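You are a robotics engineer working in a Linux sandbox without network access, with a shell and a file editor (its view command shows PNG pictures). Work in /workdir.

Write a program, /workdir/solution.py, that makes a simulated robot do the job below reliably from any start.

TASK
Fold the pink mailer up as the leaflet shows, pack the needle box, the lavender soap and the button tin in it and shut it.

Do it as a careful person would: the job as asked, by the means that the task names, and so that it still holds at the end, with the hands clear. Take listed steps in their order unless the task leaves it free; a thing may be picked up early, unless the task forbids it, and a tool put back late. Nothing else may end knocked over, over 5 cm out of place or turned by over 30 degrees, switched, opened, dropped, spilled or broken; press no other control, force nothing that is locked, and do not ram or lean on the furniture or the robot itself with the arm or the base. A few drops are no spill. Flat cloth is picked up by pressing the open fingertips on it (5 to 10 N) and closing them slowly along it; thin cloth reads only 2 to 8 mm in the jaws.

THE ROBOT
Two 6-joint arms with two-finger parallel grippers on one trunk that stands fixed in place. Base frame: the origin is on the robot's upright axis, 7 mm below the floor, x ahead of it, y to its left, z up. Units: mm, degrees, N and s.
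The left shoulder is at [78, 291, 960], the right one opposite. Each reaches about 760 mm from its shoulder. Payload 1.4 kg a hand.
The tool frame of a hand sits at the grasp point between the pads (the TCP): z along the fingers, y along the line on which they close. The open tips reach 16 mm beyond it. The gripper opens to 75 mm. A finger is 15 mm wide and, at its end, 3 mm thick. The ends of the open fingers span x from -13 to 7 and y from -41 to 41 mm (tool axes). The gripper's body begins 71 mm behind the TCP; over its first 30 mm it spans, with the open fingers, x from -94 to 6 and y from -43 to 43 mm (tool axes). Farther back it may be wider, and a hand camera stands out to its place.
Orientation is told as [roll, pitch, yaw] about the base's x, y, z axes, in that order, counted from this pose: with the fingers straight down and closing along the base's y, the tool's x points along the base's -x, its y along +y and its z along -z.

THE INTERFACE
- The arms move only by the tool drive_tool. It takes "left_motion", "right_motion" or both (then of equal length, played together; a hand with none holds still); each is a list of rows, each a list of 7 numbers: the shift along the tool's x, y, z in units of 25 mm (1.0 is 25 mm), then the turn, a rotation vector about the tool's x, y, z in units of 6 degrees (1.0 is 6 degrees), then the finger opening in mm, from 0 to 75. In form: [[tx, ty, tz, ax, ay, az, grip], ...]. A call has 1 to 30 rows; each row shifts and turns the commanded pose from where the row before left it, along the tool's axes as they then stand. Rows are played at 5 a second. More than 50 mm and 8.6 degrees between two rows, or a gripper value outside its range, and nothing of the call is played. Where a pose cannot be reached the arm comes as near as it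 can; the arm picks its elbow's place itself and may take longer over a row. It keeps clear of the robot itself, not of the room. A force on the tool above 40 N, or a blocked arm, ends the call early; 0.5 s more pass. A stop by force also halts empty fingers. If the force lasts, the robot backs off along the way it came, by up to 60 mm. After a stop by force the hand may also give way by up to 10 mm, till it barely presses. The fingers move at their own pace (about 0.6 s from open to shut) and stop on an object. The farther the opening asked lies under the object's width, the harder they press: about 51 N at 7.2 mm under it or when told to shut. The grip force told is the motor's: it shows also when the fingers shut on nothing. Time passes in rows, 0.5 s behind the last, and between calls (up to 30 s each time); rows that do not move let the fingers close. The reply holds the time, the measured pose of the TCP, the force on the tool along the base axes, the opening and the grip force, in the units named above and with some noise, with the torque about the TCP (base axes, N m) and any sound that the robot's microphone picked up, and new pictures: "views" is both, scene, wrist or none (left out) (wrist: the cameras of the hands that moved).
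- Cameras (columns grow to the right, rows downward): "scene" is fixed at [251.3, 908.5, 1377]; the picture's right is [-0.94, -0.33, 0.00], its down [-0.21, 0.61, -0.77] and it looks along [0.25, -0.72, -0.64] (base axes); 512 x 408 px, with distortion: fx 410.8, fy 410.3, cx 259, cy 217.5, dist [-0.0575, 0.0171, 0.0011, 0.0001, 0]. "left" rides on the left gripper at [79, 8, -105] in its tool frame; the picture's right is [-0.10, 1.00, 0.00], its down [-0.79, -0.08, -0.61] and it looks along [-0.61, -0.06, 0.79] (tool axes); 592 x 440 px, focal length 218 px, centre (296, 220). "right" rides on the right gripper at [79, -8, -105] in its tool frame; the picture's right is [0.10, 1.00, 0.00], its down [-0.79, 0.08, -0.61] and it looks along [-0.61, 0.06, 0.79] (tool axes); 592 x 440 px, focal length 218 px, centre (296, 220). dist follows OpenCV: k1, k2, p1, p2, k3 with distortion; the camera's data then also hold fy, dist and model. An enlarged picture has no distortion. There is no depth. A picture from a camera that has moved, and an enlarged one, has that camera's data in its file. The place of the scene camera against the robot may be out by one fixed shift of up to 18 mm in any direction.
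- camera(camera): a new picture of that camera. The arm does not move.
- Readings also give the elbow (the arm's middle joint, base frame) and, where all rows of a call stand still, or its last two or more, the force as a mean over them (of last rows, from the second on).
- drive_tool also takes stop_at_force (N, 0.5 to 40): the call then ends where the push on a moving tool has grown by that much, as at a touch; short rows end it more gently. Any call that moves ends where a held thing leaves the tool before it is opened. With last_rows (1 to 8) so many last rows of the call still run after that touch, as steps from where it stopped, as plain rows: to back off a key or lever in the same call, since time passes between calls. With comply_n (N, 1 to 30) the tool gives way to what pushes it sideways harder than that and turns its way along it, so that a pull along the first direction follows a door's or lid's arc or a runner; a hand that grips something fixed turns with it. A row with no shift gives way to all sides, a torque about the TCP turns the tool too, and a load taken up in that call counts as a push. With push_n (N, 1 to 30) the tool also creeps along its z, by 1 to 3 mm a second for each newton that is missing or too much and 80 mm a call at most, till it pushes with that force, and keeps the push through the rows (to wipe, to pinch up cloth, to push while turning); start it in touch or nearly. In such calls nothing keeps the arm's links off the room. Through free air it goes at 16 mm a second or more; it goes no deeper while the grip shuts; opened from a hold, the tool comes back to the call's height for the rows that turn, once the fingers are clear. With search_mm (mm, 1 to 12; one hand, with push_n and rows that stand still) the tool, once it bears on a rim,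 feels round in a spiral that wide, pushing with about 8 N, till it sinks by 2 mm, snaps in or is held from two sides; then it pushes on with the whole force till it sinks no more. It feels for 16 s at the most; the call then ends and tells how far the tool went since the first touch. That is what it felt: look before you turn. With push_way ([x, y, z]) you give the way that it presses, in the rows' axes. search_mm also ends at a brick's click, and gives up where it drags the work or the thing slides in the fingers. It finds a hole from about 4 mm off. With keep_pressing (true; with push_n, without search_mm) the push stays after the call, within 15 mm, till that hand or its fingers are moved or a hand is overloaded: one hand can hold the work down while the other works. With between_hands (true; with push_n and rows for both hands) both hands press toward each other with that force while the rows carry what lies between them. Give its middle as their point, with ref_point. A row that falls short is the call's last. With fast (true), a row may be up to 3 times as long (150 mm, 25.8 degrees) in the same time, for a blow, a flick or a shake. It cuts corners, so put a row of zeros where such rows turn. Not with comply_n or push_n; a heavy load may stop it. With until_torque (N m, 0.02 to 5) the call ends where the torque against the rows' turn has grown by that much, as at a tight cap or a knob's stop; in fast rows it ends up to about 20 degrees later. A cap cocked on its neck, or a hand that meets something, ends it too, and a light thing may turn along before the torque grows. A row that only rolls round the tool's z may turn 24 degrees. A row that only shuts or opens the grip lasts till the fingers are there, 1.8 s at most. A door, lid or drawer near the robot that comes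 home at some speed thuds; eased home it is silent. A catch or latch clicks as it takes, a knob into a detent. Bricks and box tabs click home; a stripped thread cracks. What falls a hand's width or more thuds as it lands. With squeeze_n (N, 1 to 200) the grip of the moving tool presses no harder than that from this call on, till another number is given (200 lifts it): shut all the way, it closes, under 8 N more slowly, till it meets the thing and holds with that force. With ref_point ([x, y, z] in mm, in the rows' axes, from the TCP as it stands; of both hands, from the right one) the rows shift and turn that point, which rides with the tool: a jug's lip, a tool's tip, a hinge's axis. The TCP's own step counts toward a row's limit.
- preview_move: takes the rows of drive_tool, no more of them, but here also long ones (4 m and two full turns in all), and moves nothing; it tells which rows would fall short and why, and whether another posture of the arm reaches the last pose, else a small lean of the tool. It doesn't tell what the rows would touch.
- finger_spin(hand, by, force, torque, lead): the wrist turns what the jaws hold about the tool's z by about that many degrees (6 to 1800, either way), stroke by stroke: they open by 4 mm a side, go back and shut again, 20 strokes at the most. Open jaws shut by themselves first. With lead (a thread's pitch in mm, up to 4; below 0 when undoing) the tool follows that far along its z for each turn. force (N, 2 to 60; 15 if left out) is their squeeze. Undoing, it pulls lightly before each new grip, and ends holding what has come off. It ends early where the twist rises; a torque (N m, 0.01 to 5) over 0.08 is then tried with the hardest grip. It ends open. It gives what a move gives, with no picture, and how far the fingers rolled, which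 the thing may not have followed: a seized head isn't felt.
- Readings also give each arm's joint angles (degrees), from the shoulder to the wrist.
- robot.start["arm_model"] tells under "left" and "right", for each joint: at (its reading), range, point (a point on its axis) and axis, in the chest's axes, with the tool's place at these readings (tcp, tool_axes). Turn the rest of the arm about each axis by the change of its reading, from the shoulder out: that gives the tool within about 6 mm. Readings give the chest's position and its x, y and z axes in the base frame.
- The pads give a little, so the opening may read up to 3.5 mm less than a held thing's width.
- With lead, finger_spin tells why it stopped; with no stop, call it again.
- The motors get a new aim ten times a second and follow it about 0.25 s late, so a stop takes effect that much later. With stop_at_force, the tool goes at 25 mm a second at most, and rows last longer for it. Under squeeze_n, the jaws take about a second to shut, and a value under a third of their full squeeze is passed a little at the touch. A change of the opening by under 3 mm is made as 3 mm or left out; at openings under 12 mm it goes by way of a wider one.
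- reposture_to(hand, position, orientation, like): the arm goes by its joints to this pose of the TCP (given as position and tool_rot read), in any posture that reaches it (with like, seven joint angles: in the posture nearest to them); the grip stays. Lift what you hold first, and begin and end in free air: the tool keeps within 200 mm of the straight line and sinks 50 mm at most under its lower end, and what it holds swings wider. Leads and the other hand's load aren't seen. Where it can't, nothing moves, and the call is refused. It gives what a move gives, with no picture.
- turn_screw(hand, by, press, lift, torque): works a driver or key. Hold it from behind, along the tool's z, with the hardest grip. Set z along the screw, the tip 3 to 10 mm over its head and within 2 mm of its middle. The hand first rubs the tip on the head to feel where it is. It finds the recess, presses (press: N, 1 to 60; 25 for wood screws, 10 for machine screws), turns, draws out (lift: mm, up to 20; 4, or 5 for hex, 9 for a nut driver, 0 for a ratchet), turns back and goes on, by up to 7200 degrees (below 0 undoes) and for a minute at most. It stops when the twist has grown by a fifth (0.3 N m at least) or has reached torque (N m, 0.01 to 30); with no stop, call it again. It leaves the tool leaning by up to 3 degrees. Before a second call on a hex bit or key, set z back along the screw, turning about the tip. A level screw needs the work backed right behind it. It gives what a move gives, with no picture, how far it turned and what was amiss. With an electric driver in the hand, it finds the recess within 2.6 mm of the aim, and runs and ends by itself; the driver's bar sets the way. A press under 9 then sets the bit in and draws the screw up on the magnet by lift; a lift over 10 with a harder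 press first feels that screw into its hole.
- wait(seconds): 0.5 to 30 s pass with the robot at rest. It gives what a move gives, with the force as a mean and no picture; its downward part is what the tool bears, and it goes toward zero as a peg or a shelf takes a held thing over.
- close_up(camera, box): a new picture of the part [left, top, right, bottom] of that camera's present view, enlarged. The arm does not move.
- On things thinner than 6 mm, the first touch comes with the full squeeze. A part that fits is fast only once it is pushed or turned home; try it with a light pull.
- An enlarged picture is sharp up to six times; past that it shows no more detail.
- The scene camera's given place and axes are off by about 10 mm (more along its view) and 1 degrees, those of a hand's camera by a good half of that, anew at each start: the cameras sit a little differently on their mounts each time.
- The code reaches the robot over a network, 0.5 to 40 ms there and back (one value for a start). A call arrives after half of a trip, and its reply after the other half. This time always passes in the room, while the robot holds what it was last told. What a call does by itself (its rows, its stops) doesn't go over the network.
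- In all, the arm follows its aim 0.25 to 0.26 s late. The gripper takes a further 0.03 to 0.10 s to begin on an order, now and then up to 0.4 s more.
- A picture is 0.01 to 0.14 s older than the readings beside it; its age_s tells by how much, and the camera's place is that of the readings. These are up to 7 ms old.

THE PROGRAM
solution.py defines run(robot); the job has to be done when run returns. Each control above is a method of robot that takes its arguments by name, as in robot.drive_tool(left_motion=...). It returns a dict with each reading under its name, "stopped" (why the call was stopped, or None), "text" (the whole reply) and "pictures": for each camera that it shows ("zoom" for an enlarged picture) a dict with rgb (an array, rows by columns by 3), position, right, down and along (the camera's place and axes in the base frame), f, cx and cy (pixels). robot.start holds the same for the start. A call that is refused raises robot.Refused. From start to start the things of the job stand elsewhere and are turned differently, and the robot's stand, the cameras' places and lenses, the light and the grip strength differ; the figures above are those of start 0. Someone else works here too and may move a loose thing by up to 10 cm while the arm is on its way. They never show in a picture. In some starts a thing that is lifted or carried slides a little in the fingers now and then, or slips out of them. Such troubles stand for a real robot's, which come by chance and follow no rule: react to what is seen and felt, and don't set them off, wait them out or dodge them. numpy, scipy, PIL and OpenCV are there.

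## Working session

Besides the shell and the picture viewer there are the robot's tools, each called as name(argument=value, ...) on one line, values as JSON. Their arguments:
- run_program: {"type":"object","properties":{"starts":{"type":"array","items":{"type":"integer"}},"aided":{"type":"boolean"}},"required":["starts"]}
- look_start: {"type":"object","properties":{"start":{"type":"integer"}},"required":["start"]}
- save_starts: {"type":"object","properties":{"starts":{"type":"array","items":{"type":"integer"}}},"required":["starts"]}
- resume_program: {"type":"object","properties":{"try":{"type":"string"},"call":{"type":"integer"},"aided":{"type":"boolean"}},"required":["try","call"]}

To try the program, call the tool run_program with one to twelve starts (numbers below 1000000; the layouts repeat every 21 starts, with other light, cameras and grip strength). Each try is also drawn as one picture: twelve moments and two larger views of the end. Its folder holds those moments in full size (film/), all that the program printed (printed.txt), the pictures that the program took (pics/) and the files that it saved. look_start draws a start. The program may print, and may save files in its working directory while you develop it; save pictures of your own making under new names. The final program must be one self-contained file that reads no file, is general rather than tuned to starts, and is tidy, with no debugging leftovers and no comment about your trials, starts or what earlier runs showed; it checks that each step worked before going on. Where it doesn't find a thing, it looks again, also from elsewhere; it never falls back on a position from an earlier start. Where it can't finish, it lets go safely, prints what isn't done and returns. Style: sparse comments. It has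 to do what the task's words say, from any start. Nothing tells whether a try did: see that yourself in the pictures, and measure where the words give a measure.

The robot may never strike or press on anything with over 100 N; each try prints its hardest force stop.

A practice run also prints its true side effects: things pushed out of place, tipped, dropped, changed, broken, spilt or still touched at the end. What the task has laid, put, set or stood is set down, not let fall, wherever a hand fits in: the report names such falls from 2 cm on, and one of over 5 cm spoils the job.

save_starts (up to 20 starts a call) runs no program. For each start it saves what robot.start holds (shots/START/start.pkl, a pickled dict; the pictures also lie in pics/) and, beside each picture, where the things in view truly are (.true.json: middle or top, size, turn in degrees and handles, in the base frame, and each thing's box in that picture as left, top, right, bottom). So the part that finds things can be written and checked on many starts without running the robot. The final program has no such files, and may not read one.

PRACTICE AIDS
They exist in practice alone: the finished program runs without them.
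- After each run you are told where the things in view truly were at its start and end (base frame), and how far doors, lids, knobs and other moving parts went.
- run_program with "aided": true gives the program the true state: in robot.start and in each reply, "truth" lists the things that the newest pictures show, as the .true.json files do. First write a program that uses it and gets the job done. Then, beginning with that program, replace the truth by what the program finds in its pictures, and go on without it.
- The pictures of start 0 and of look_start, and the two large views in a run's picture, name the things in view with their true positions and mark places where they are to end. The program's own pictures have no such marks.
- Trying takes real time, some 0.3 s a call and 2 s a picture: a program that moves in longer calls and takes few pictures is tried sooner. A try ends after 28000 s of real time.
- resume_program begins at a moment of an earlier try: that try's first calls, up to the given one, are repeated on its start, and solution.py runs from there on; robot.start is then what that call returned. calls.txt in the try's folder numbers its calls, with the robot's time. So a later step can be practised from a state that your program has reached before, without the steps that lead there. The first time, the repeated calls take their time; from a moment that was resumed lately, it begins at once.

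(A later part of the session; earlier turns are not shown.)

```bash
cd /workdir && cat src/55_strokes.py src/50_survey.py src/42_table.py
```

```text
# ---------------------------------------------------------------- strokes

def thickness(tools, ways, length=13):
    """How far the end of the shut fingers stands out one way, for each attitude."""
    end = HAND[HAND[:, 2] >= -length]
    return (np.einsum('...ij,...i->...j', tools, ways) @ end[:, :3].T + end[:, 3]).max(-1, keepdims=True)


def beyond(values, limit, scale):
    return (np.maximum(values - limit, 0) / scale) ** 2


def rim(shape, edge):
    """A point on a panel's edge, the way out of the panel there and the way in which the panel folds."""
    panel, point, outward = edge
    place, axes = shape.on(panel, *point)
    return place, axes @ unit(vec(*outward, 0)), axes[:, 2]


def behind(shape, edge, force=0, gap=0, reach=13, **more):
    """A stroke's point with the fingertips behind a panel, bearing on its edge or just inside of it."""
    place, outward, normal = rim(shape, edge)

    def slope(tools):
        return np.maximum(np.degrees(np.arctan2(-tools[..., 2] @ normal, -tools[..., 2] @ outward)), 0)

    def at(tools):
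        angle = slope(tools)[..., None]
        face, back = cos(angle) * normal - sin(angle) * outward, cos(angle) * outward + sin(angle) * normal
        tip = place - back * reach - face * (thickness(tools, face, reach) + CARD / 2 + gap)
        sunk = np.maximum(shape.table + 1 + thickness(tools, -Z) - tip[..., 2:], 0)
        return tip + back * sunk / np.maximum(back[..., 2:], 0.3)

    def wish(tools):
        return beyond(slope(tools), 45, 10) + beyond(-tools[..., 0] @ normal, 0.2, 0.12)

    point = dict(at=at, wish=wish, shape=shape, step=10)
    if gap <= 0:
        point.update(push=force * normal, touch=[edge[0], PANELS[edge[0]][0]])
    return dict(point, **more)


def shoving(shapes, edge, force, **more):
    """A stroke that pushes a panel on through some shapes."""
    return [behind(shapes[0], edge, gap=12, **more)] + [
        behind(shape, edge, force * min(i, 1), -8 * (i < 2), **more) for i, shape in enumerate(shapes)]


def poking(shapes, panel, spot, force):
    """A stroke that pushes a panel on through some shapes with the very fingertips."""
    def point(shape, gap, push):
        place, axes = shape.on(panel, *spot)
        way = axes[:, 2] * np.sign(force)
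        return dict(at=lambda tools: place - way * (thickness(tools, way) + CARD / 2 + gap), shape=shape,
                    push=push * way, step=10)

    return [point(shapes[0], 14, 0)] + [point(shape, 1, abs(force) * min(i, 1)) for i, shape in enumerate(shapes)]


def beside(shape, edge, out, up=-CARD / 2, **more):
    """A stroke's point with the upright fingers' flat side toward the edge of a panel."""
    place, outward, _ = rim(shape, edge)
    level = shape.way(*edge[2])
    options = np.vstack([attitude(-Z, np.cross(Z, level * side)) @ spin(Y, np.arange(-30, 31, 5)) for side in (-1, 1)])
    return dict(at=lambda tools: place + 3 * level + out * outward + (up + 7 * abs(tools[..., 2:, 0])) * Z, shape=shape,
                options=options, wish=lambda tools: (tools[..., 2, 0] / 0.25) ** 2, **{'steady': 100, 'step': 12, **more})


def prying(shapes, edge, force):
    """A stroke that presses against the edge of a flat panel and so lifts it."""
    lifting = [beside(shape, edge, 0, -1, push=-force * rim(shape, edge)[1], touch=[edge[0]]) for shape in shapes[1:]]
    return [beside(shapes[0], edge, 14, 22), beside(shapes[0], edge, 8), *lifting, beside(shapes[-1], edge, 15, 0, push=0 * Z)]


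def nudging(shapes, edge):
    """A stroke that pushes the flat blank by an edge through some poses."""
    pushing = [beside(shape, edge, 0, push=-3 * Z - 2 * shape.way(*edge[2]), touch=NAMES, steady=10) for shape in shapes]
    return [beside(shapes[0], edge, 18, 22), beside(shapes[0], edge, 14), *pushing,
            beside(shapes[-1], edge, 8, 4, push=0 * Z, rows=3), beside(shapes[-1], edge, 14, 25)]


def unrolling(shape, side):
    """A stroke in which the upright fingers pass out between the ears and take a side's inner wall along."""
    def point(u, w, force, touch=side_panels(side)[:3]):
        return dict(at=shape.at(side * u, 0, w), shape=shape, push=shape.way(side * force, 0), touch=touch, step=12,
                    wish=lambda tools: (angle_to(tools[..., 2], -Z) / 12) ** 2 + (tools[..., 0] @ shape.way(3, 0)) ** 2)

    return [point(40, 70, 0, ()), point(112, 70, 1), point(155, 48, 2), point(228, 25, 2), point(228, 25, 0), point(150, 150, 0)]


def straddling(shape, side, outside, gap, inside, lean, inward=0):
    """A stroke's point with one fingertip on a side's inner wall and one by its outer wall, some way from the top."""
    v = lean - 13
    near = shape.on(('outer', side), side * (171.4 - outside), v, -CARD / 2 - gap)[0]
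    far, axes = shape.on(('inner', side), side * (178.2 + inside), v, -CARD / 2)
    return dict(at=(near + far) / 2, grip=min(np.linalg.norm(far - near), 75), options=pinching(far - near),
                touch=side_panels(side),
                wish=lambda tools: ((tools[..., 2] @ shape.way(0, 1) - sin(lean)) / 0.2) ** 2,
                shape=shape, push=2.5 * axes[:, 2] - shape.way(side * inward, 0), step=8, rows=2)


def palming(shape, side, force):
    """A stroke's point with the fingers astride a rolled side and the edge of the gripper's body on its ridge."""
    options = np.array([attitude(shape.way(0, sin(lean), -cos(lean)), shape.way(0, -1)) for lean in (38, 42)])
    return dict(at=lambda tools: shape.at(side * 95, -34, HEIGHT + 3) - tools @ PALM_EDGE, options=options,
                shape=shape, touch=side_panels(side),
                hug=True, grip=0, push=-force * Z, step=6, rows=4)


def leading(shapes, edge, opening=40, away=45, steady=900, ease=25, first=None, touch=()):
    """A stroke that pinches a panel some way inside its edge and leads it through some shapes.

    If the mailer has another shape at first, the closing fingers take the panel from there.
    """
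    def point(shape, back=0, actual=None, **more):
        _, outward, normal = rim(shape, edge)
        place, _, across = rim(actual or shape, edge)
        return dict(at=lambda tools: place - back * np.cross(across, np.cross(tools[..., 2], across)),
                    shape=actual or shape, options=pinching(normal),
                    wish=lambda tools: (angle_to(tools[..., 2], -outward) / ease) ** 2,
                    steady=steady, touch=[edge[0], *touch], step=15, **more)

    frames = [shape.on(edge[0], 0, 0)[1] for shape in shapes]
    led = [point(shape, turned=frame @ last.T) for shape, frame, last in zip(shapes[1:], frames[1:], frames)]
    return [point(shapes[0], away, first, grip=opening), point(shapes[0], 0, first), point(shapes[0], grip=0, rows=7),
            *led, point(shapes[-1], grip=opening, rows=4), point(shapes[-1], away)]


def carrying(shape, thing, yaw, foot, last_yaw, tilt=0 * Z):
    """A stroke that takes a thing by its sides, across a yaw, and sets it down turned and perhaps on an edge."""
    def lean(tools, up):
        return (angle_to(tools @ vec(sin(15), 0, cos(15)), -up) / 18) ** 2

    def point(place, across, up, grip, steady=900, **more):
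        return dict(at=place, options=pinching(across, (-8, 0, 8)), shape=shape, grip=grip, steady=steady, step=14,
                    wish=lambda tools: lean(tools, up), touch=['floor', 'front', 'back'], **more)

    def hidden(tools):
        corners = thing.middle + thing.corners[::3 if thing.round else 1] @ thing.axes.T
        return np.any([shape.cast(corner, grasp + 54 * Z + tools @ EYE - corner) < 1 for corner in corners], 0)

    width, grasp = thing.size[1], vec(*thing.middle[:2], shape.table + BOARD + 3)
    across, change = heading(yaw + 90), turn(tilt) @ turn(Z * (last_yaw - yaw))
    foot, up = foot + width / 2 * sin(np.linalg.norm(tilt)) * Z, change @ Z
    return [dict(point(grasp + 54 * Z, across, Z, width + 20), wish=lambda tools: lean(tools, Z) + 18 * hidden(tools)),
            point(grasp, across, Z, width + 20, 25),
            point(foot + 105 * up, change @ across, up, width, 25, turned=change, roll=360),
            point(foot + 4 * up, change @ across, up, width + 7)]


def forking(shape, side):
    """A stroke in which one finger sweeps a wing round onto the lid, and the other then meets it from behind."""
    corner, axes = shape.on('lid', side * 87, 192)
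    outward, normal = side * axes[:, 0], axes[:, 2]

    def point(out, ahead, grip, angle, **more):
        return dict(at=corner + out * outward + (ahead - grip / 2) * normal, grip=grip, options=pinching(normal),
                    shape=shape.folded({('wing', side): angle}), touch=[('wing', side), 'lid'], steady=60, step=10,
                    wish=lambda tools: (angle_to(tools[..., 2], -outward) / 30) ** 2, **more)

    return [point(62, 36, 52, 55), point(20, 39, 52, 70), point(-12, 42, 52, 112),
            point(-34, 28, 38, 142), point(-38, 3, 0, 175, rows=12), point(-38, 30, 40, 140), point(36, 44, 54, 95)]


def tucking(shape, lid, tuck, gap=0, force=0):
    """A stroke's point with one fingertip on the tuck flap and, once that is bent right in, the other on the lid."""
    shape, tilt = shape.folded({'lid': lid, 'tuck': tuck}), max(lid - 28, 0)
    near, (hinge, axes) = shape.on('tuck', 0, 291, -CARD / 2 - gap)[0], shape.on('lid', 0, 129.8, -CARD / 2)
    across = shape.way(0, cos(tilt), sin(tilt))
    grip = min((hinge - near) @ axes[:, 2] / (across @ axes[:, 2]) + 18 * (tuck < 120), 75)
    return dict(at=near + across * grip / 2, grip=grip, options=pinching(across), shape=shape, step=8, steady=6, rows=3,
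                evenly=True, touch=['lid', 'tuck'], push=force * shape.way(0, sin(18 + lid / 2), -cos(18 + lid / 2)),
                wish=lambda tools: (tools[..., 2] @ shape.way(1, 0) / 0.4) ** 2)


def lowering(shape, lid, tilt, grip):
    """A stroke's point with the rear fingertip on the lid and the other one out in front of the mailer."""
    shape, across = shape.folded({'lid': lid, 'tuck': 180 - lid}), shape.way(0, cos(tilt), sin(tilt))
    return dict(tucking(shape, lid, 180 - lid), at=shape.on('lid', 0, 190, -CARD / 2)[0] - across * grip / 2, grip=grip,
                options=pinching(across), push=-4 * Z, touch=['lid', 'tuck', 'front'], alone=True)


def watching(shape, arm, target, slant):
    """A stroke's point from which a hand's camera looks down on a target, at some slant from that hand's side."""
    way = unit(slant * vec(0.55, -0.8 * np.sign(SHOULDER[arm.side][1]), 0) - Z)
    gaze = unit(GAZE + 0.12 * slant * X)
    return dict(at=lambda tools: target - tools @ (EYE + (290 + 70 * slant) * gaze), shape=shape, options=ATTITUDES, grip=38,
                room=30, wish=lambda tools: (angle_to(tools @ gaze, way) / 9) ** 2 + 2 * (1 + tools[..., 0, 0]))


def upright(tools):
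    return (angle_to(tools[..., 2], -Z) / 22) ** 2 + (tools[..., 2, 1] / 0.3) ** 2


def pins(shape, spots, force=14, **more):
    """Holds that press the shut fingertips on some spots of the flat card."""
    return [dict(at=shape.at(*spot, CARD / 2), push=-force * Z, shape=shape, wish=upright, **more) for spot in spots]


def clasp(shape, wall, side, force=14):
    """A hold that takes an ear and turns it down onto the floor, which also stands its wall upright."""
    ear, v = (wall + ' ear', side), 1 if wall == 'back' else -1
    stood, edge, rest = shape.folded({wall: 93, ear: 90}), (ear, (side * 131, v * 102), (0, v)), 93 - shape[wall]
    fingers = shape.way(0, sin(8 + v * rest / 2), -cos(8 + v * rest / 2))
    return dict(leading([stood], edge, steady=0)[1], at=rim(stood, edge)[0], first=rim(shape, edge)[0], grip=24, push=-force * Z,
                askew=shape.way(-v * rest, 0), roll=360, wish=lambda tools: (angle_to(tools[..., 2], fingers) / 20) ** 2)


def wall_grips(shape, sides, force=18):
    """Holds that take a finished side by its ridge and press it down."""
    edges = [(('outer', s), (s * 152, v, 3.4), (s, 0)) for v in (0, -12, -24) for s in sides]
    return [dict(leading([shape], edge, ease=40)[1], at=rim(shape, edge)[0], first=rim(shape, edge)[0], grip=30,
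                 push=-force * Z, touch=side_panels(edge[0][1]))
            for edge in edges]


def ridge_pins(shape, force=22):
    """Holds that lay the shut fingers across a finished side from outside."""
    def slanting(side):
        way = shape.way(-side * sin(50), 0.15, -cos(50))
        return lambda tools: (angle_to(tools[..., 2], way) / 8) ** 2 + (tools[..., 2, 0] / 0.25) ** 2

    return [dict(at=shape.at(s * 92, -22, HEIGHT + 2), push=-force * Z, shape=shape, wish=slanting(s),
                 touch=[*side_panels(s), ('wing', s)]) for s in (-1, 1)]

# ---------------------------------------------------------------- getting to know the place

USUAL_TABLE = 742.0
EYE, GAZE = vec(81, 0, -121), vec(-0.4, 0, 0.92)
PARKED = {'left': vec(25, 5, 95, 70, 0, 0), 'right': vec(-25, 5, 95, 70, 0, 0)}


def by_joints(arm, q):
    """Waypoints from the arm's aim to a posture, straight in its joints."""
    start = solve(arm.side, *arm.aim)[0]
    count = int(abs((q - start) * [2, 2, 2, 1.2, 1.2, 1]).max() / 5.5) + 2
    return [dict(zip(('at', 'axes'), chain(arm.side, each)[:2]), step=40) for each in np.linspace(start, q, count)[1:]]


def lookouts(arm, target, count):
    """Postures, as unlike as can be, from which the hand's camera looks down on a target."""
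    swing = np.clip(bearing(target - SHOULDER[arm.side]), -45, 45)
    q = np.random.default_rng(0).uniform([swing - 45, -10, 40, 0, -40, -95], [swing + 45, 60, 125, 82, 40, 95], (30000, 6))
    tip, axes, joints = chain(arm.side, q)
    eye, gaze = tip + axes @ EYE, axes @ GAZE
    safe = ((gaze[:, 2] < -0.6) & (abs(tip[:, 2] - target[2] - 215) < 85) & (eye[:, 2] - target[2] > 200)
            & (abs(np.stack([tip, eye])[..., 0] - 385) < 155).all(0) & (joints[4][0][:, 0] < 540)
            & (tip[:, 1] * np.sign(SHOULDER[arm.side][1]) > -120))
    miss = np.linalg.norm(eye + gaze * (target[2] - eye[:, 2:]) / gaze[:, 2:] - target, axis=1)[safe]
    found = q[safe][np.argsort(np.maximum(miss, 90), kind='stable')[:120]]
    chosen = [found[0]]
    while len(chosen) < count:
        gaps = np.linalg.norm((found[:, None] - chosen) * [1.5, 1.5, 1, 1, 1, 0.5], axis=2)
        chosen.append(found[gaps.min(1).argmax()])
    return sorted(chosen, key=lambda each: each[5])


def tour(rig, arm, postures):
    """Take a picture from each of some postures, learning on the way how the joints lag."""
    views, ways, errors = [], [], []
    for q in postures:
        rig.move(arm, *by_joints(arm, q), dict(rows=2))
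        ways.append(arm.way)
        errors.append(arm.joints_for(*arm.aim)[0] - arm.q)
        views.append(rig.view(arm))
    arm.lag += (np.array(ways) * errors).sum(0) / (len(ways) + 3)
    arm.sag += np.sum(errors, 0) / (len(ways) + 5)
    rig.move(arm, *by_joints(arm, PARKED[arm.side]))
    return views


def discover(rig):
    """Find the flat blank, from more places if need be."""
    views = [rig.view(), *map(rig.view, rig.arms)]
    rig.move_together({arm: by_joints(arm, PARKED[arm.side]) for arm in rig.arms})
    for arm in None, *rig.arms:
        views += tour(rig, arm, lookouts(arm, vec(420, arm.tip[1] / 2, USUAL_TABLE), 3)) if arm else [rig.view()]
        blank, seen = find_blank(views, USUAL_TABLE)
        if seen > 0.55:
            return blank
    raise Trouble('the mailer is not to be seen')


def survey(rig, blank, things, count):
    """Calibrate both arms and all cameras on the flat blank, and chart the table round it."""
    views = [rig.view()]
    for arm in rig.arms:
        views += tour(rig, arm, lookouts(arm, blank.at(0, 60, 0), count))
    postures = [arm.joints_for(*arm.aim)[0] for arm in rig.arms]
    error, seen = calibrate(rig, views, blank)
    print('   calibrate %.2f %.2f' % (error, seen))  # DEBUG
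    for arm, q in zip(rig.arms, postures):
        arm.aim = chain(arm.side, q + arm.offsets)[:2]
    if error > 1.3 or seen < 0.6:
        raise Trouble('the pictures of the mailer do not agree')
    Table(views, blank, things)
    for x, y in np.median([thing.middle[:2] for thing in things], 0), (500, -100), (400, -400), (450, 450):
        arm = rig.left if y > 200 else rig.right
        views += tour(rig, arm, lookouts(arm, vec(x, y, blank.table), 3))
        table = Table(views, blank, things)
        if all([locate(thing, views[2 * count + 1:], 60) for thing in things]):
            table.views = views  # DEBUG
            return table
    raise Trouble('not all three things are to be seen')


# ---------------------------------------------------------------- the table and the things on it

CELL, BOARD = 4, 8.0
COMPASS = np.array([heading(angle)[:2] for angle in range(0, 360, 15)]).T


def cells(points):
    return tuple(np.moveaxis(np.clip((points[..., :2] + [0, 750]) / CELL + 0.5, 0, [249, 399]).astype(int), -1, 0))


class Table:
    """The table top: where it ends, where the low board lies on it and where anything tall stands."""

    def __init__(self, views, blank, things):
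        self.height, self.things = blank.table, things
        grid, shades = table_grid(self.height, CELL), []
        for view in views:
            pixels = view.project(grid)
            tones, clear = view.sample(pixels), view.clear(pixels)
            if (clear & is_wood(tones)).sum() > 2000:
                tones -= np.median(tones[clear & is_wood(tones)], 0)
                shades.append(np.ma.array(tones[..., :2], mask=np.dstack([~clear | (tones[..., 2] < -0.7)] * 2)))
        pink, warm = np.moveaxis(cv2.medianBlur(np.ma.median(np.ma.stack(shades), 0).filled(1), 5), 2, 0)
        wood, covered = (abs(pink) < 0.06) & (abs(warm - 0.05) < 0.12), blank.distance(grid) < 12
        middle = (grid[..., 0] < 480) & (abs(grid[..., 1] - 150) < 400) & ~covered
        self.offset, self.inward = front_edge(grid[middle], wood[middle])
        top = self.inland(grid) > 12
        near = np.zeros_like(top)
        for thing in things:
            thing.middle = brightest_spot(thing, views, grid[top & (grid[..., 0] < 800)] + (BOARD + 9) * Z)
            near |= np.linalg.norm(grid - thing.middle, axis=2) < 125
        taken = ndimage.binary_opening(top & ~wood & ~covered, iterations=4)
        self.low, self.tall = (CELL * ndimage.distance_transform_edt(~chart) - 2 for chart in (
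            taken, ndimage.binary_opening(taken & ~near & (grid[..., 0] > 600), iterations=4)))

    def inland(self, points):
        return points @ self.inward - self.offset

    def room(self, points):
        """How far points are from everything on the table but the mailer."""
        index = cells(points)
        gaps = np.hypot(self.low[index], np.maximum(points[..., 2] - self.height - BOARD, 0))
        for thing in self.things:
            if not thing.packed:
                gaps = np.minimum(gaps, thing.distance(points))
        return np.minimum(gaps, self.tall[index])

    def lack(self, mailer, poses):
        """By how many mm the mailer would lack room, or a stand for its floor, in each of some poses."""
        def placed(points):
            return points @ np.swapaxes(spin(Z, poses[..., 2]), -1, -2) + poses[..., None, :] * [1, 1, 0]

        turns, shifts = (each[EDGE_PANEL[::5]] for each in mailer.moved(0, 0, 0).placements())
        outline = shifts + np.einsum('nij,nj->ni', turns, EDGE_POINT[::5])
        feet = np.array([(u, v, 0) for u in (-80, 80) for v in (-50, 50)])
        return np.maximum(15 - self.room(placed(outline)).min(-1), 20 - self.inland(placed(feet)).min(-1))


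def front_edge(spots, wood):
    """The line that best parts the wood from what lies before it: its offset and the way across it."""
    lines = []
    for way in map(heading, range(-35, 36)):
        counts, marks = np.histogram(spots @ way, 200, (-200, 600), weights=2.0 * wood - 1)
        lines += zip(np.cumsum(counts), marks[1:], itertools.repeat(way))
    return min(lines, key=lambda line: line[0])[1:]


def brightest_spot(thing, views, spots):
    """Of some spots, the one round which a thing's colour is seen the most."""
    votes = np.zeros((250, 400))
    for view in views:
        pixels = view.project(spots)
        seen = view.within(pixels)
        columns, rows = pixels[seen].round().astype(int).T
        votes[cells(spots[seen])] += thing.colour(*view.tones[rows, columns].T)
    return spots[ndimage.gaussian_filter(votes, 5)[cells(spots)].argmax()]


def outline_of(thing, view, within):
    """How far the patch of a thing's colour near its last place reaches in each direction of a picture."""
    mask = cv2.morphologyEx(thing.colour(*np.moveaxis(view.tones, 2, 0)).astype(np.uint8), cv2.MORPH_CLOSE, np.ones((5, 5)))
    best = 0.45, None
    for contour in cv2.findContours(mask, cv2.RETR_EXTERNAL, cv2.CHAIN_APPROX_SIMPLE)[0]:
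        pixels = cv2.convexHull(contour)[:, 0]
        ground = view.ground(pixels, thing.middle[2])
        share = cv2.contourArea(ground[:, :2].astype(np.float32)) / thing.size[:2].prod()
        if best[0] < share < 2.2 and np.linalg.norm(ground.mean(0) - thing.middle) < within and view.within(pixels).all():
            best = share, (pixels @ COMPASS).max(0) + 1.6
    return best[1]


def locate(thing, views, within):
    """Fit a thing's place to the pictures that show it whole and near its last place; returns whether any did."""
    def fit(outlines, spread):
        def errors(values):
            corners = values[:3] + thing.corners @ turn(Z * values[3]).T
            return np.concatenate([(view.project(corners) @ COMPASS).max(0) - reach for view, reach in outlines])

        view, reach = outlines[0]
        fits = [np.r_[view.ground(COMPASS @ reach / 12, thing.middle[2]), yaw] for yaw in range(0, 180, 15)]
        values = prior = min(fits, key=lambda each: abs(errors(each)).sum())
        for _ in range(4):
            values = improve(errors, values, prior, vec(30, 30, spread, 0 if thing.round else 30), 1.0)[0]
        return values, np.std(errors(values)) < 1 + view.f[0] / np.linalg.norm(values[:3] - view.eye)

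    outlines = [(view, outline_of(thing, view, within)) for view in views]
    outlines = [each for each in outlines if each[1] is not None and fit([each], 0)[1]]
    if outlines:
        values = fit(outlines, 1.5)[0]
        thing.middle, thing.yaw = values[:3], values[3]
    return bool(outlines)
```

```bash
cd /workdir && cat exp/dbg.py exp/full.py; cat /tmp/walk_all.txt
```

```text
import pickle, os, time
np.set_printoptions(precision=1,suppress=True,linewidth=200)
TRUE={'front wall':'front','back wall':'back','lid':'lid','tuck flap':'tuck'}
for _n,_s in(('left',-1),('right',1)):
    for _a,_b in(('front ear','front ear'),('back ear','back ear'),('lid wing','wing'),('outer wall','outer'),('wall top','top'),('inner wall','inner')): TRUE[_n+' '+_a]=(_b,_s)
def short(n): return n if isinstance(n,str) else ''.join(w[0] for w in n[0].split())+'-+'[n[1]>0]
def fmt(m): return f'{m.state[:3]} y{m.yaw:.1f} '+' '.join(f'{short(n)}={m[n]:.0f}' for n in CREASES if abs(m[n])>=1)
class Spy:
    def __init__(s,robot):
        s.robot=robot;s.start=robot.start;s.Refused=robot.Refused;s.n=0;s.T={};s.moved=0;s.note(robot.start)
    def note(s,r):
        for t in r.get('truth') or []: t['n']=s.n;s.T[TRUE.get(t['name'].replace('pink mailer ',''),t['name'])]=t
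        for l in r['text'].split('\n'):
            if 'sound' in l or 'heard' in l: print('   ##',s.n,l)
        if r.get('stopped'): print('   ## STOP',s.n,r['stopped'])
    def __getattr__(s,k):
        def f(**kw):
            r=getattr(s.robot,k)(**kw);s.n+=1
            if k=='drive_tool': s.moved=s.n
            s.note(r);return r
        return f
    def true(s):
        m=s.T.get('pink mailer')
        if not m: return ''
        p=f"{[int(c) for c in m['centre']]} y{m['yaw']:.0f} "+(f"t{m['tilt']} " if m['tilt'] else '')
        new=p!=s.__dict__.get('oldp');s.oldp=p
        return (p if new else '')+s.changes()
    def changes(s):
        old=s.__dict__.setdefault('old',{});out=[]
        for n in CREASES:
            if n in s.T and s.T[n]['n']>=s.moved and abs(s.T[n]['now']-old.get(n,0))>=1.5: old[n]=s.T[n]['now'];out.append(f"{short(n)}={old[n]:.0f}")
        return ' '.join(out)
    def mailer(s):
        m=s.T['pink mailer'];return Mailer([*m['centre'],m['yaw'],0]+[s.T[n]['now'] if n in s.T else 0 for n in CREASES])
def overlay(view,m,name=None,reach=6):
    im=np.ascontiguousarray(view.rgb[...,::-1]).copy()
    tu,sh=m.placements();P=sh[EDGE_PANEL]+np.einsum('nij,nj->ni',tu[EDGE_PANEL],EDGE_POINT)
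    vis=(m.cast(view.eye,P-view.eye)>.985)&((P-view.eye)@view.axes[:,2]>10)
    for p in view.project(P[vis]):
        if abs(p).max()<3000: cv2.circle(im,(int(round(p[0])),int(round(p[1]))),1,(255,0,0),-1)
    for p in match_edges(view,m,reach)[2]: im[int(round(p[1]))%im.shape[0],int(round(p[0]))%im.shape[1]]=(0,255,0)
    if name: cv2.imwrite(name,im)
    return im
def save_state(rig,name,say=1,**more):
    n=rig.robot.n+getattr(rig,'n0',0)
    pickle.dump(dict(arms=[dict(a.__dict__) for a in rig.arms],scene=rig.scene_mount,n=n,more=more),open(name+'.state','wb'));say and print('== state',name,'call',n)
def load_state(rig,path):
    d=pickle.load(open(path,'rb'));rig.scene_mount=d['scene'];rig.n0=d['n']
    for a,s in zip(rig.arms,d['arms']): a.__dict__.update(s)
    return d['more']
def save_views(views,name):
    pickle.dump([{**{k:x for k,x in v.__dict__.items() if k not in('rig','tones','robot')},'arm':v.arm and v.arm.side,'postures':{a.side:q for a,q in v.postures.items()}} for v in views],open(name,'wb'))
def load_views(rig,name):
    out=[]
    for d in pickle.load(open(name,'rb')):
        v=View(dict(rgb=d['rgb'],f=1,cx=0,cy=0,right=X,down=Y,along=Z,position=Z),rig);v.__dict__.update(d)
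        v.arm=d['arm'] and getattr(rig,d['arm']);v.postures={getattr(rig,s):q for s,q in d['postures'].items()};v.place();out.append(v)
    return out
def show(rig,arm,m,tag=''):
    I=lambda v:','.join(f'{x:.0f}' for x in v)
    print(rig.robot.n+getattr(rig,'n0',0),tag,arm.side[0],I(m.local(arm.tip)),'e',I((arm.tip-arm.aim[0])@m.axes),'F',I(arm.felt@m.axes),f'w{arm.width:.1f}' if arm.width>.3 else '',rig.robot.true())
DRY=PRECISE=False
def resume(robot,path):
    if 'scene' not in robot.start['pictures']: robot.start['pictures']['scene']=pickle.load(open(f"/workdir/shots/{int(path.split('start')[1].split('/')[0])%21}/start.pkl",'rb'))['pictures']['scene']
    rig=Rig(Spy(robot));more=load_state(rig,'/workdir/runs/'+path+'.state');return thaw(rig,more)
def thaw(rig,more):
    t=Table.__new__(Table);t.__dict__.update(more['table']);t.low,t.tall=t.low.astype(float),t.tall.astype(float);th=things_to_pack()
    for x in th: x.__dict__.update(more['things'][x.name])
    t.things=th;H=Job(rig,Mailer(more['m']),t);H.things=th;H.truth=more['truth'];return H
def keep(H,name,say=0):
    t=dict(vars(H.table));t.pop('views',0);t.update(low=t['low'].astype(np.float16),tall=t['tall'].astype(np.float16),things=[x.name for x in t['things']])
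    save_state(H.rig,name,say,m=H.mailer.state,truth=H.truth,table=t,things={x.name:dict(middle=x.middle,yaw=x.yaw,packed=x.packed) for x in H.things})
def callno(H): return H.rig.robot.n+getattr(H.rig,'n0',0)
def to_own(H,p): o,b,tw=H.truth;return o+b+turn(Z*tw)@(vec(*p)-o)
def true_mailer(H):
    S=H.rig.robot;m=Mailer(H.mailer.state);t=S.T.get('pink mailer')
    if t and t['n']>=S.moved: m.state[:2]=to_own(H,t['centre'])[:2];m.state[3]=m.yaw+wrap(t['yaw']+H.truth[2]-m.yaw)
    for n in CREASES:
        if n in S.T and S.T[n]['n']>=S.moved: m[n]=S.T[n]['now']
    return m
def diffs(m,t,lim=4):
    d=m.pose-t.pose;o=[f'xy{d[:2].round()}']*int(np.hypot(*d[:2])>5)+[f'yaw{d[2]:.1f}']*int(abs(d[2])>2)
    t=t.folded({('inner',s):t['inner',s]+t['top',s]-m['top',s] for s in(-1,1)})
    return o+[f'{short(c)}={m[c]:.0f}({t[c]:.0f})' for c in CREASES if abs(m[c]-t[c])>lim and 'top' not in c]
def _see(H,views,shapes,expected,seen):
    n=callno(H);est=H.mailer;t=true_mailer(H);d=diffs(est,t,5);print('==',n,H.rig.robot.true(),*[f'q{seen:.2f}']*int(seen<.45),*(['~',*d] if d else []));save_views(views,f'look{n:04d}.views')
    pickle.dump(dict(expected=dict(expected),shapes=[s.state for s in shapes],true=t.state,est=est.state,q=seen),open(f'look{n:04d}.pkl','wb'))
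    if np.linalg.norm((est.pose-t.pose)*[1,1,2])>18 or diffs(est.moved(*t.pose),t,16) or seen<=.33: print('WRONG');H.mailer=t;seen=1
    keep(H,f'{n}');return seen
Hands.see=_see
def _note(H,arm,tag):
    if getattr(H,'quiet',1): return
    if not DRY: H.rig.view(arm if tag[0]=='.' and not PRECISE else None)
    show(H.rig,arm,H.mailer,tag)
Hands.note=_note
def _note_survey(H):
    S=H.rig.robot;t=S.T['pink mailer'];o=vec(*t['centre']);H.truth=o,H.mailer.centre-o,wrap(H.mailer.yaw-t['yaw']);H.things=list(H.table.things)
    print('   bias',H.truth[1],round(H.truth[2],1),fmt(H.mailer),'things',*[f"{x.middle-to_own(H,S.T[x.name]['centre'])} {(x.yaw-H.truth[2]-S.T[x.name]['yaw']+90)%180-90:.0f}" for x in H.things if x.name in S.T])
    n=callno(H);keep(H,f'{n}',1);save_views(H.table.views,f'survey{n:04d}.views')
Hands.note_survey=_note_survey
def plan_of(H,path):
    m=H.mailer
    for p in path: print('     ',m.local(p['at']),'z',p['axes'][:,2]@m.axes,'x',p['axes'][:,0]@m.axes,p['q'].round(),round(p.get('grip',-1)))
import sys,traceback
def logged(f):
    """Print to log.txt; only the last lines go to the reply."""
    def run(robot):
        with open('log.txt','w',1) as o,contextlib.redirect_stdout(o):
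            try: f(robot);print('DONE')
            except Trouble as e: print('GAVE UP',e)
            except Exception: traceback.print_exc(file=o)
        print(''.join(open('log.txt').readlines()[-2:]))
    return run
def _snap(H,arm,tag,thing=None):
    if DRY: return
    v=H.rig.view(arm);n=callno(H);S=H.rig.robot;save_views([v],f'{tag}{n:04d}.views');T={k:t for k,t in S.T.items() if t['n']>=S.moved}
    pickle.dump(dict(guess=H.mailer.state,true=true_mailer(H).state,T=T),open(f'{tag}{n:04d}.pkl','wb'))
    if thing and thing.name in T:
        t=T[thing.name];m=S.mailer()
        if tag=='after': print('put',m.local(vec(*t['centre'])).round(),round((t['yaw']-m.yaw)%180-90),t['tilt'],end=' ')
        else: print(tag,((to_own(H,t['centre'])-arm.tip)@arm.pose[1]).round(),end=' ')
Hands.snap=_snap
def verbose():
    b=Hands.begin
    def begin(H,plan):
        if plan.path: plan_of(H,(plan.hold or [])+plan.path)
        r=b(H,plan);H.holder and H.note(H.holder,'.hold');return r
    Hands.begin=begin
def loud(name):
    f=getattr(Job,name)
    def g(H,*a):
        Hands.quiet=0
        try: f(H,*a)
        finally: Hands.quiet=1
    g.__name__=name;setattr(Job,name,g)
def precise(side=1):
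    global show,PRECISE;PRECISE=True
    def show(rig,arm,m,tag=''):
        I=lambda v,k=0:','.join(f'{x:.{k}f}' for x in v);S=rig.robot;t=S.T['pink mailer']
        A=lambda n:(f"{S.T[n]['now']:.1f}" if S.T[n]['n']>=S.moved else '?')
        print(S.n+getattr(rig,'n0',0),tag,arm.side[0],I(m.local(arm.tip),1),'e',I((arm.tip-arm.aim[0])@m.axes),'F',I(arm.felt@m.axes),f'w{arm.width:.1f} |',I(t['centre'][:2]),f"{t['yaw']:.0f}",t['tilt'] or '','| f',A('front'),'b',A('back'),'oti',*[A(c) for c in side_panels(side)[:3]])
for n in 'roll_side','tuck_in': loud(n)
run=logged(run)
```

```bash
cd /workdir && grep -n -B3 -A1 "would meet" runs/094_start*/log.txt | cut -c1-420 | head -90; cat /tmp/walk_all.txt
```

```text
runs/094_start11/log.txt-7->> start_lid plan 9 right == 92 [363, 178, 736] y-151 lid=12
runs/094_start11/log.txt-8->> start_front plan 3 right == 109 front=9 lid=17 t+=-2
runs/094_start11/log.txt-9->> start_front    best pose None 3 29
runs/094_start11/log.txt:10:plan 9 right TROUBLE row 29 (row 29: the arm would meet the robot's body; short by 10.0 mm and 2.0 degrees)
runs/094_start11/log.txt-11-== 119 [361, 184, 736] y-149 
--
runs/094_start14/log.txt-3-== state 34 call 34
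runs/094_start14/log.txt-4-   best pose [365 230 -20] 18 2
runs/094_start14/log.txt-5-   shift [283. 286. -43.] 20 left
runs/094_start14/log.txt:6:TROUBLE row 18 (row 18: the arm would meet the robot's body; short by 5.0 mm and 1.0 degrees)
runs/094_start14/log.txt-7-== 45 [289, 268, 745] y-46  q0.15 ~ xy[-58.  33.] yaw-13.6 tuck=15(0) be-=50(0) fe+=-5(0) be+=25(0)
--
runs/094_start3/log.txt-52->> pack lavender soap    best pose [395  35 -90] 4 1
runs/094_start3/log.txt-53-   shift [395.  35. -90.] 1 left
runs/094_start3/log.txt-54-== 483 [404, 40, 732] y-89 
runs/094_start3/log.txt:55:plan 4 right   off [ 6.2 -1.6 -1.2] 1 held [ 7.  9. -3.] above [10.  5. -8.] put [50. -5. 10.] -2 0 TROUBLE row 13 (row 13: the arm would meet the other arm; short by 14.0 mm and 4.0 degrees)
runs/094_start3/log.txt-56-== 516 [404, 41, 732] y-88 
--
runs/094_start7/log.txt-92-== 664 
runs/094_start7/log.txt-93->> pack lavender soap    best pose [ 365  -55 -115] 29 16
runs/094_start7/log.txt-94-   shift [ 365.  -55. -115.] 1 right
runs/094_start7/log.txt:95:TROUBLE row 1 (row 1: the arm would meet the other arm; short by 10.0 mm and 0.0 degrees)
runs/094_start7/log.txt-96-== 684 [371, -66, 740] y-117  ~ tuck=4(-1)
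--
runs/094_start9/log.txt-44-399 .front l -96,-27,43 e -1,-9,-1 F -1,-4,14 w2.3 [401, 51, 732] y-74 back=81 fe-=93 be-=81 t+=61
runs/094_start9/log.txt-45-403 .g16 r 89,23,12 e -6,-3,-0 F -2,-0,23 w15.6 fe-=91 t+=69 i+=105
runs/094_start9/log.txt-46-== 412 [404, 48, 732] y-75 lid=-30 fe-=82 fe+=85 be+=81 o+=51 t+=37 i+=73 ~ be+=75(81)
runs/094_start9/log.txt:47:>> open_side 1 plan 13 right TROUBLE row 18 (row 18: the arm would meet the other arm; short by 12.0 mm and 4.0 degrees)
runs/094_start9/log.txt-48-== 422 fe-=73 ~ be+=74(81)
runs/094_start9/log.txt:49:>> open_side 1 plan 4 right TROUBLE row 15 (row 15: the arm would meet the other arm; short by 3.0 mm and 1.0 degrees)
runs/094_start9/log.txt-50-== 432 [405, 49, 732] y-75  ~ be+=75(81)
runs/094_start9/log.txt:51:>> open_side 1 plan 4 right TROUBLE row 15 (row 15: the arm would meet the other arm; short by 3.0 mm and 1.0 degrees)
runs/094_start9/log.txt-52-== 442 fe+=83 ~ be+=76(81)
runs/094_start9/log.txt-53->> open_side 1    best pose None -2 29
runs/094_start9/log.txt:54:plan 4 right TROUBLE row 15 (row 15: the arm would meet the other arm; short by 3.0 mm and 1.0 degrees)
runs/094_start9/log.txt-55-== 452 [406, 50, 732] y-75 fe-=71 ~ be+=74(81)
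```

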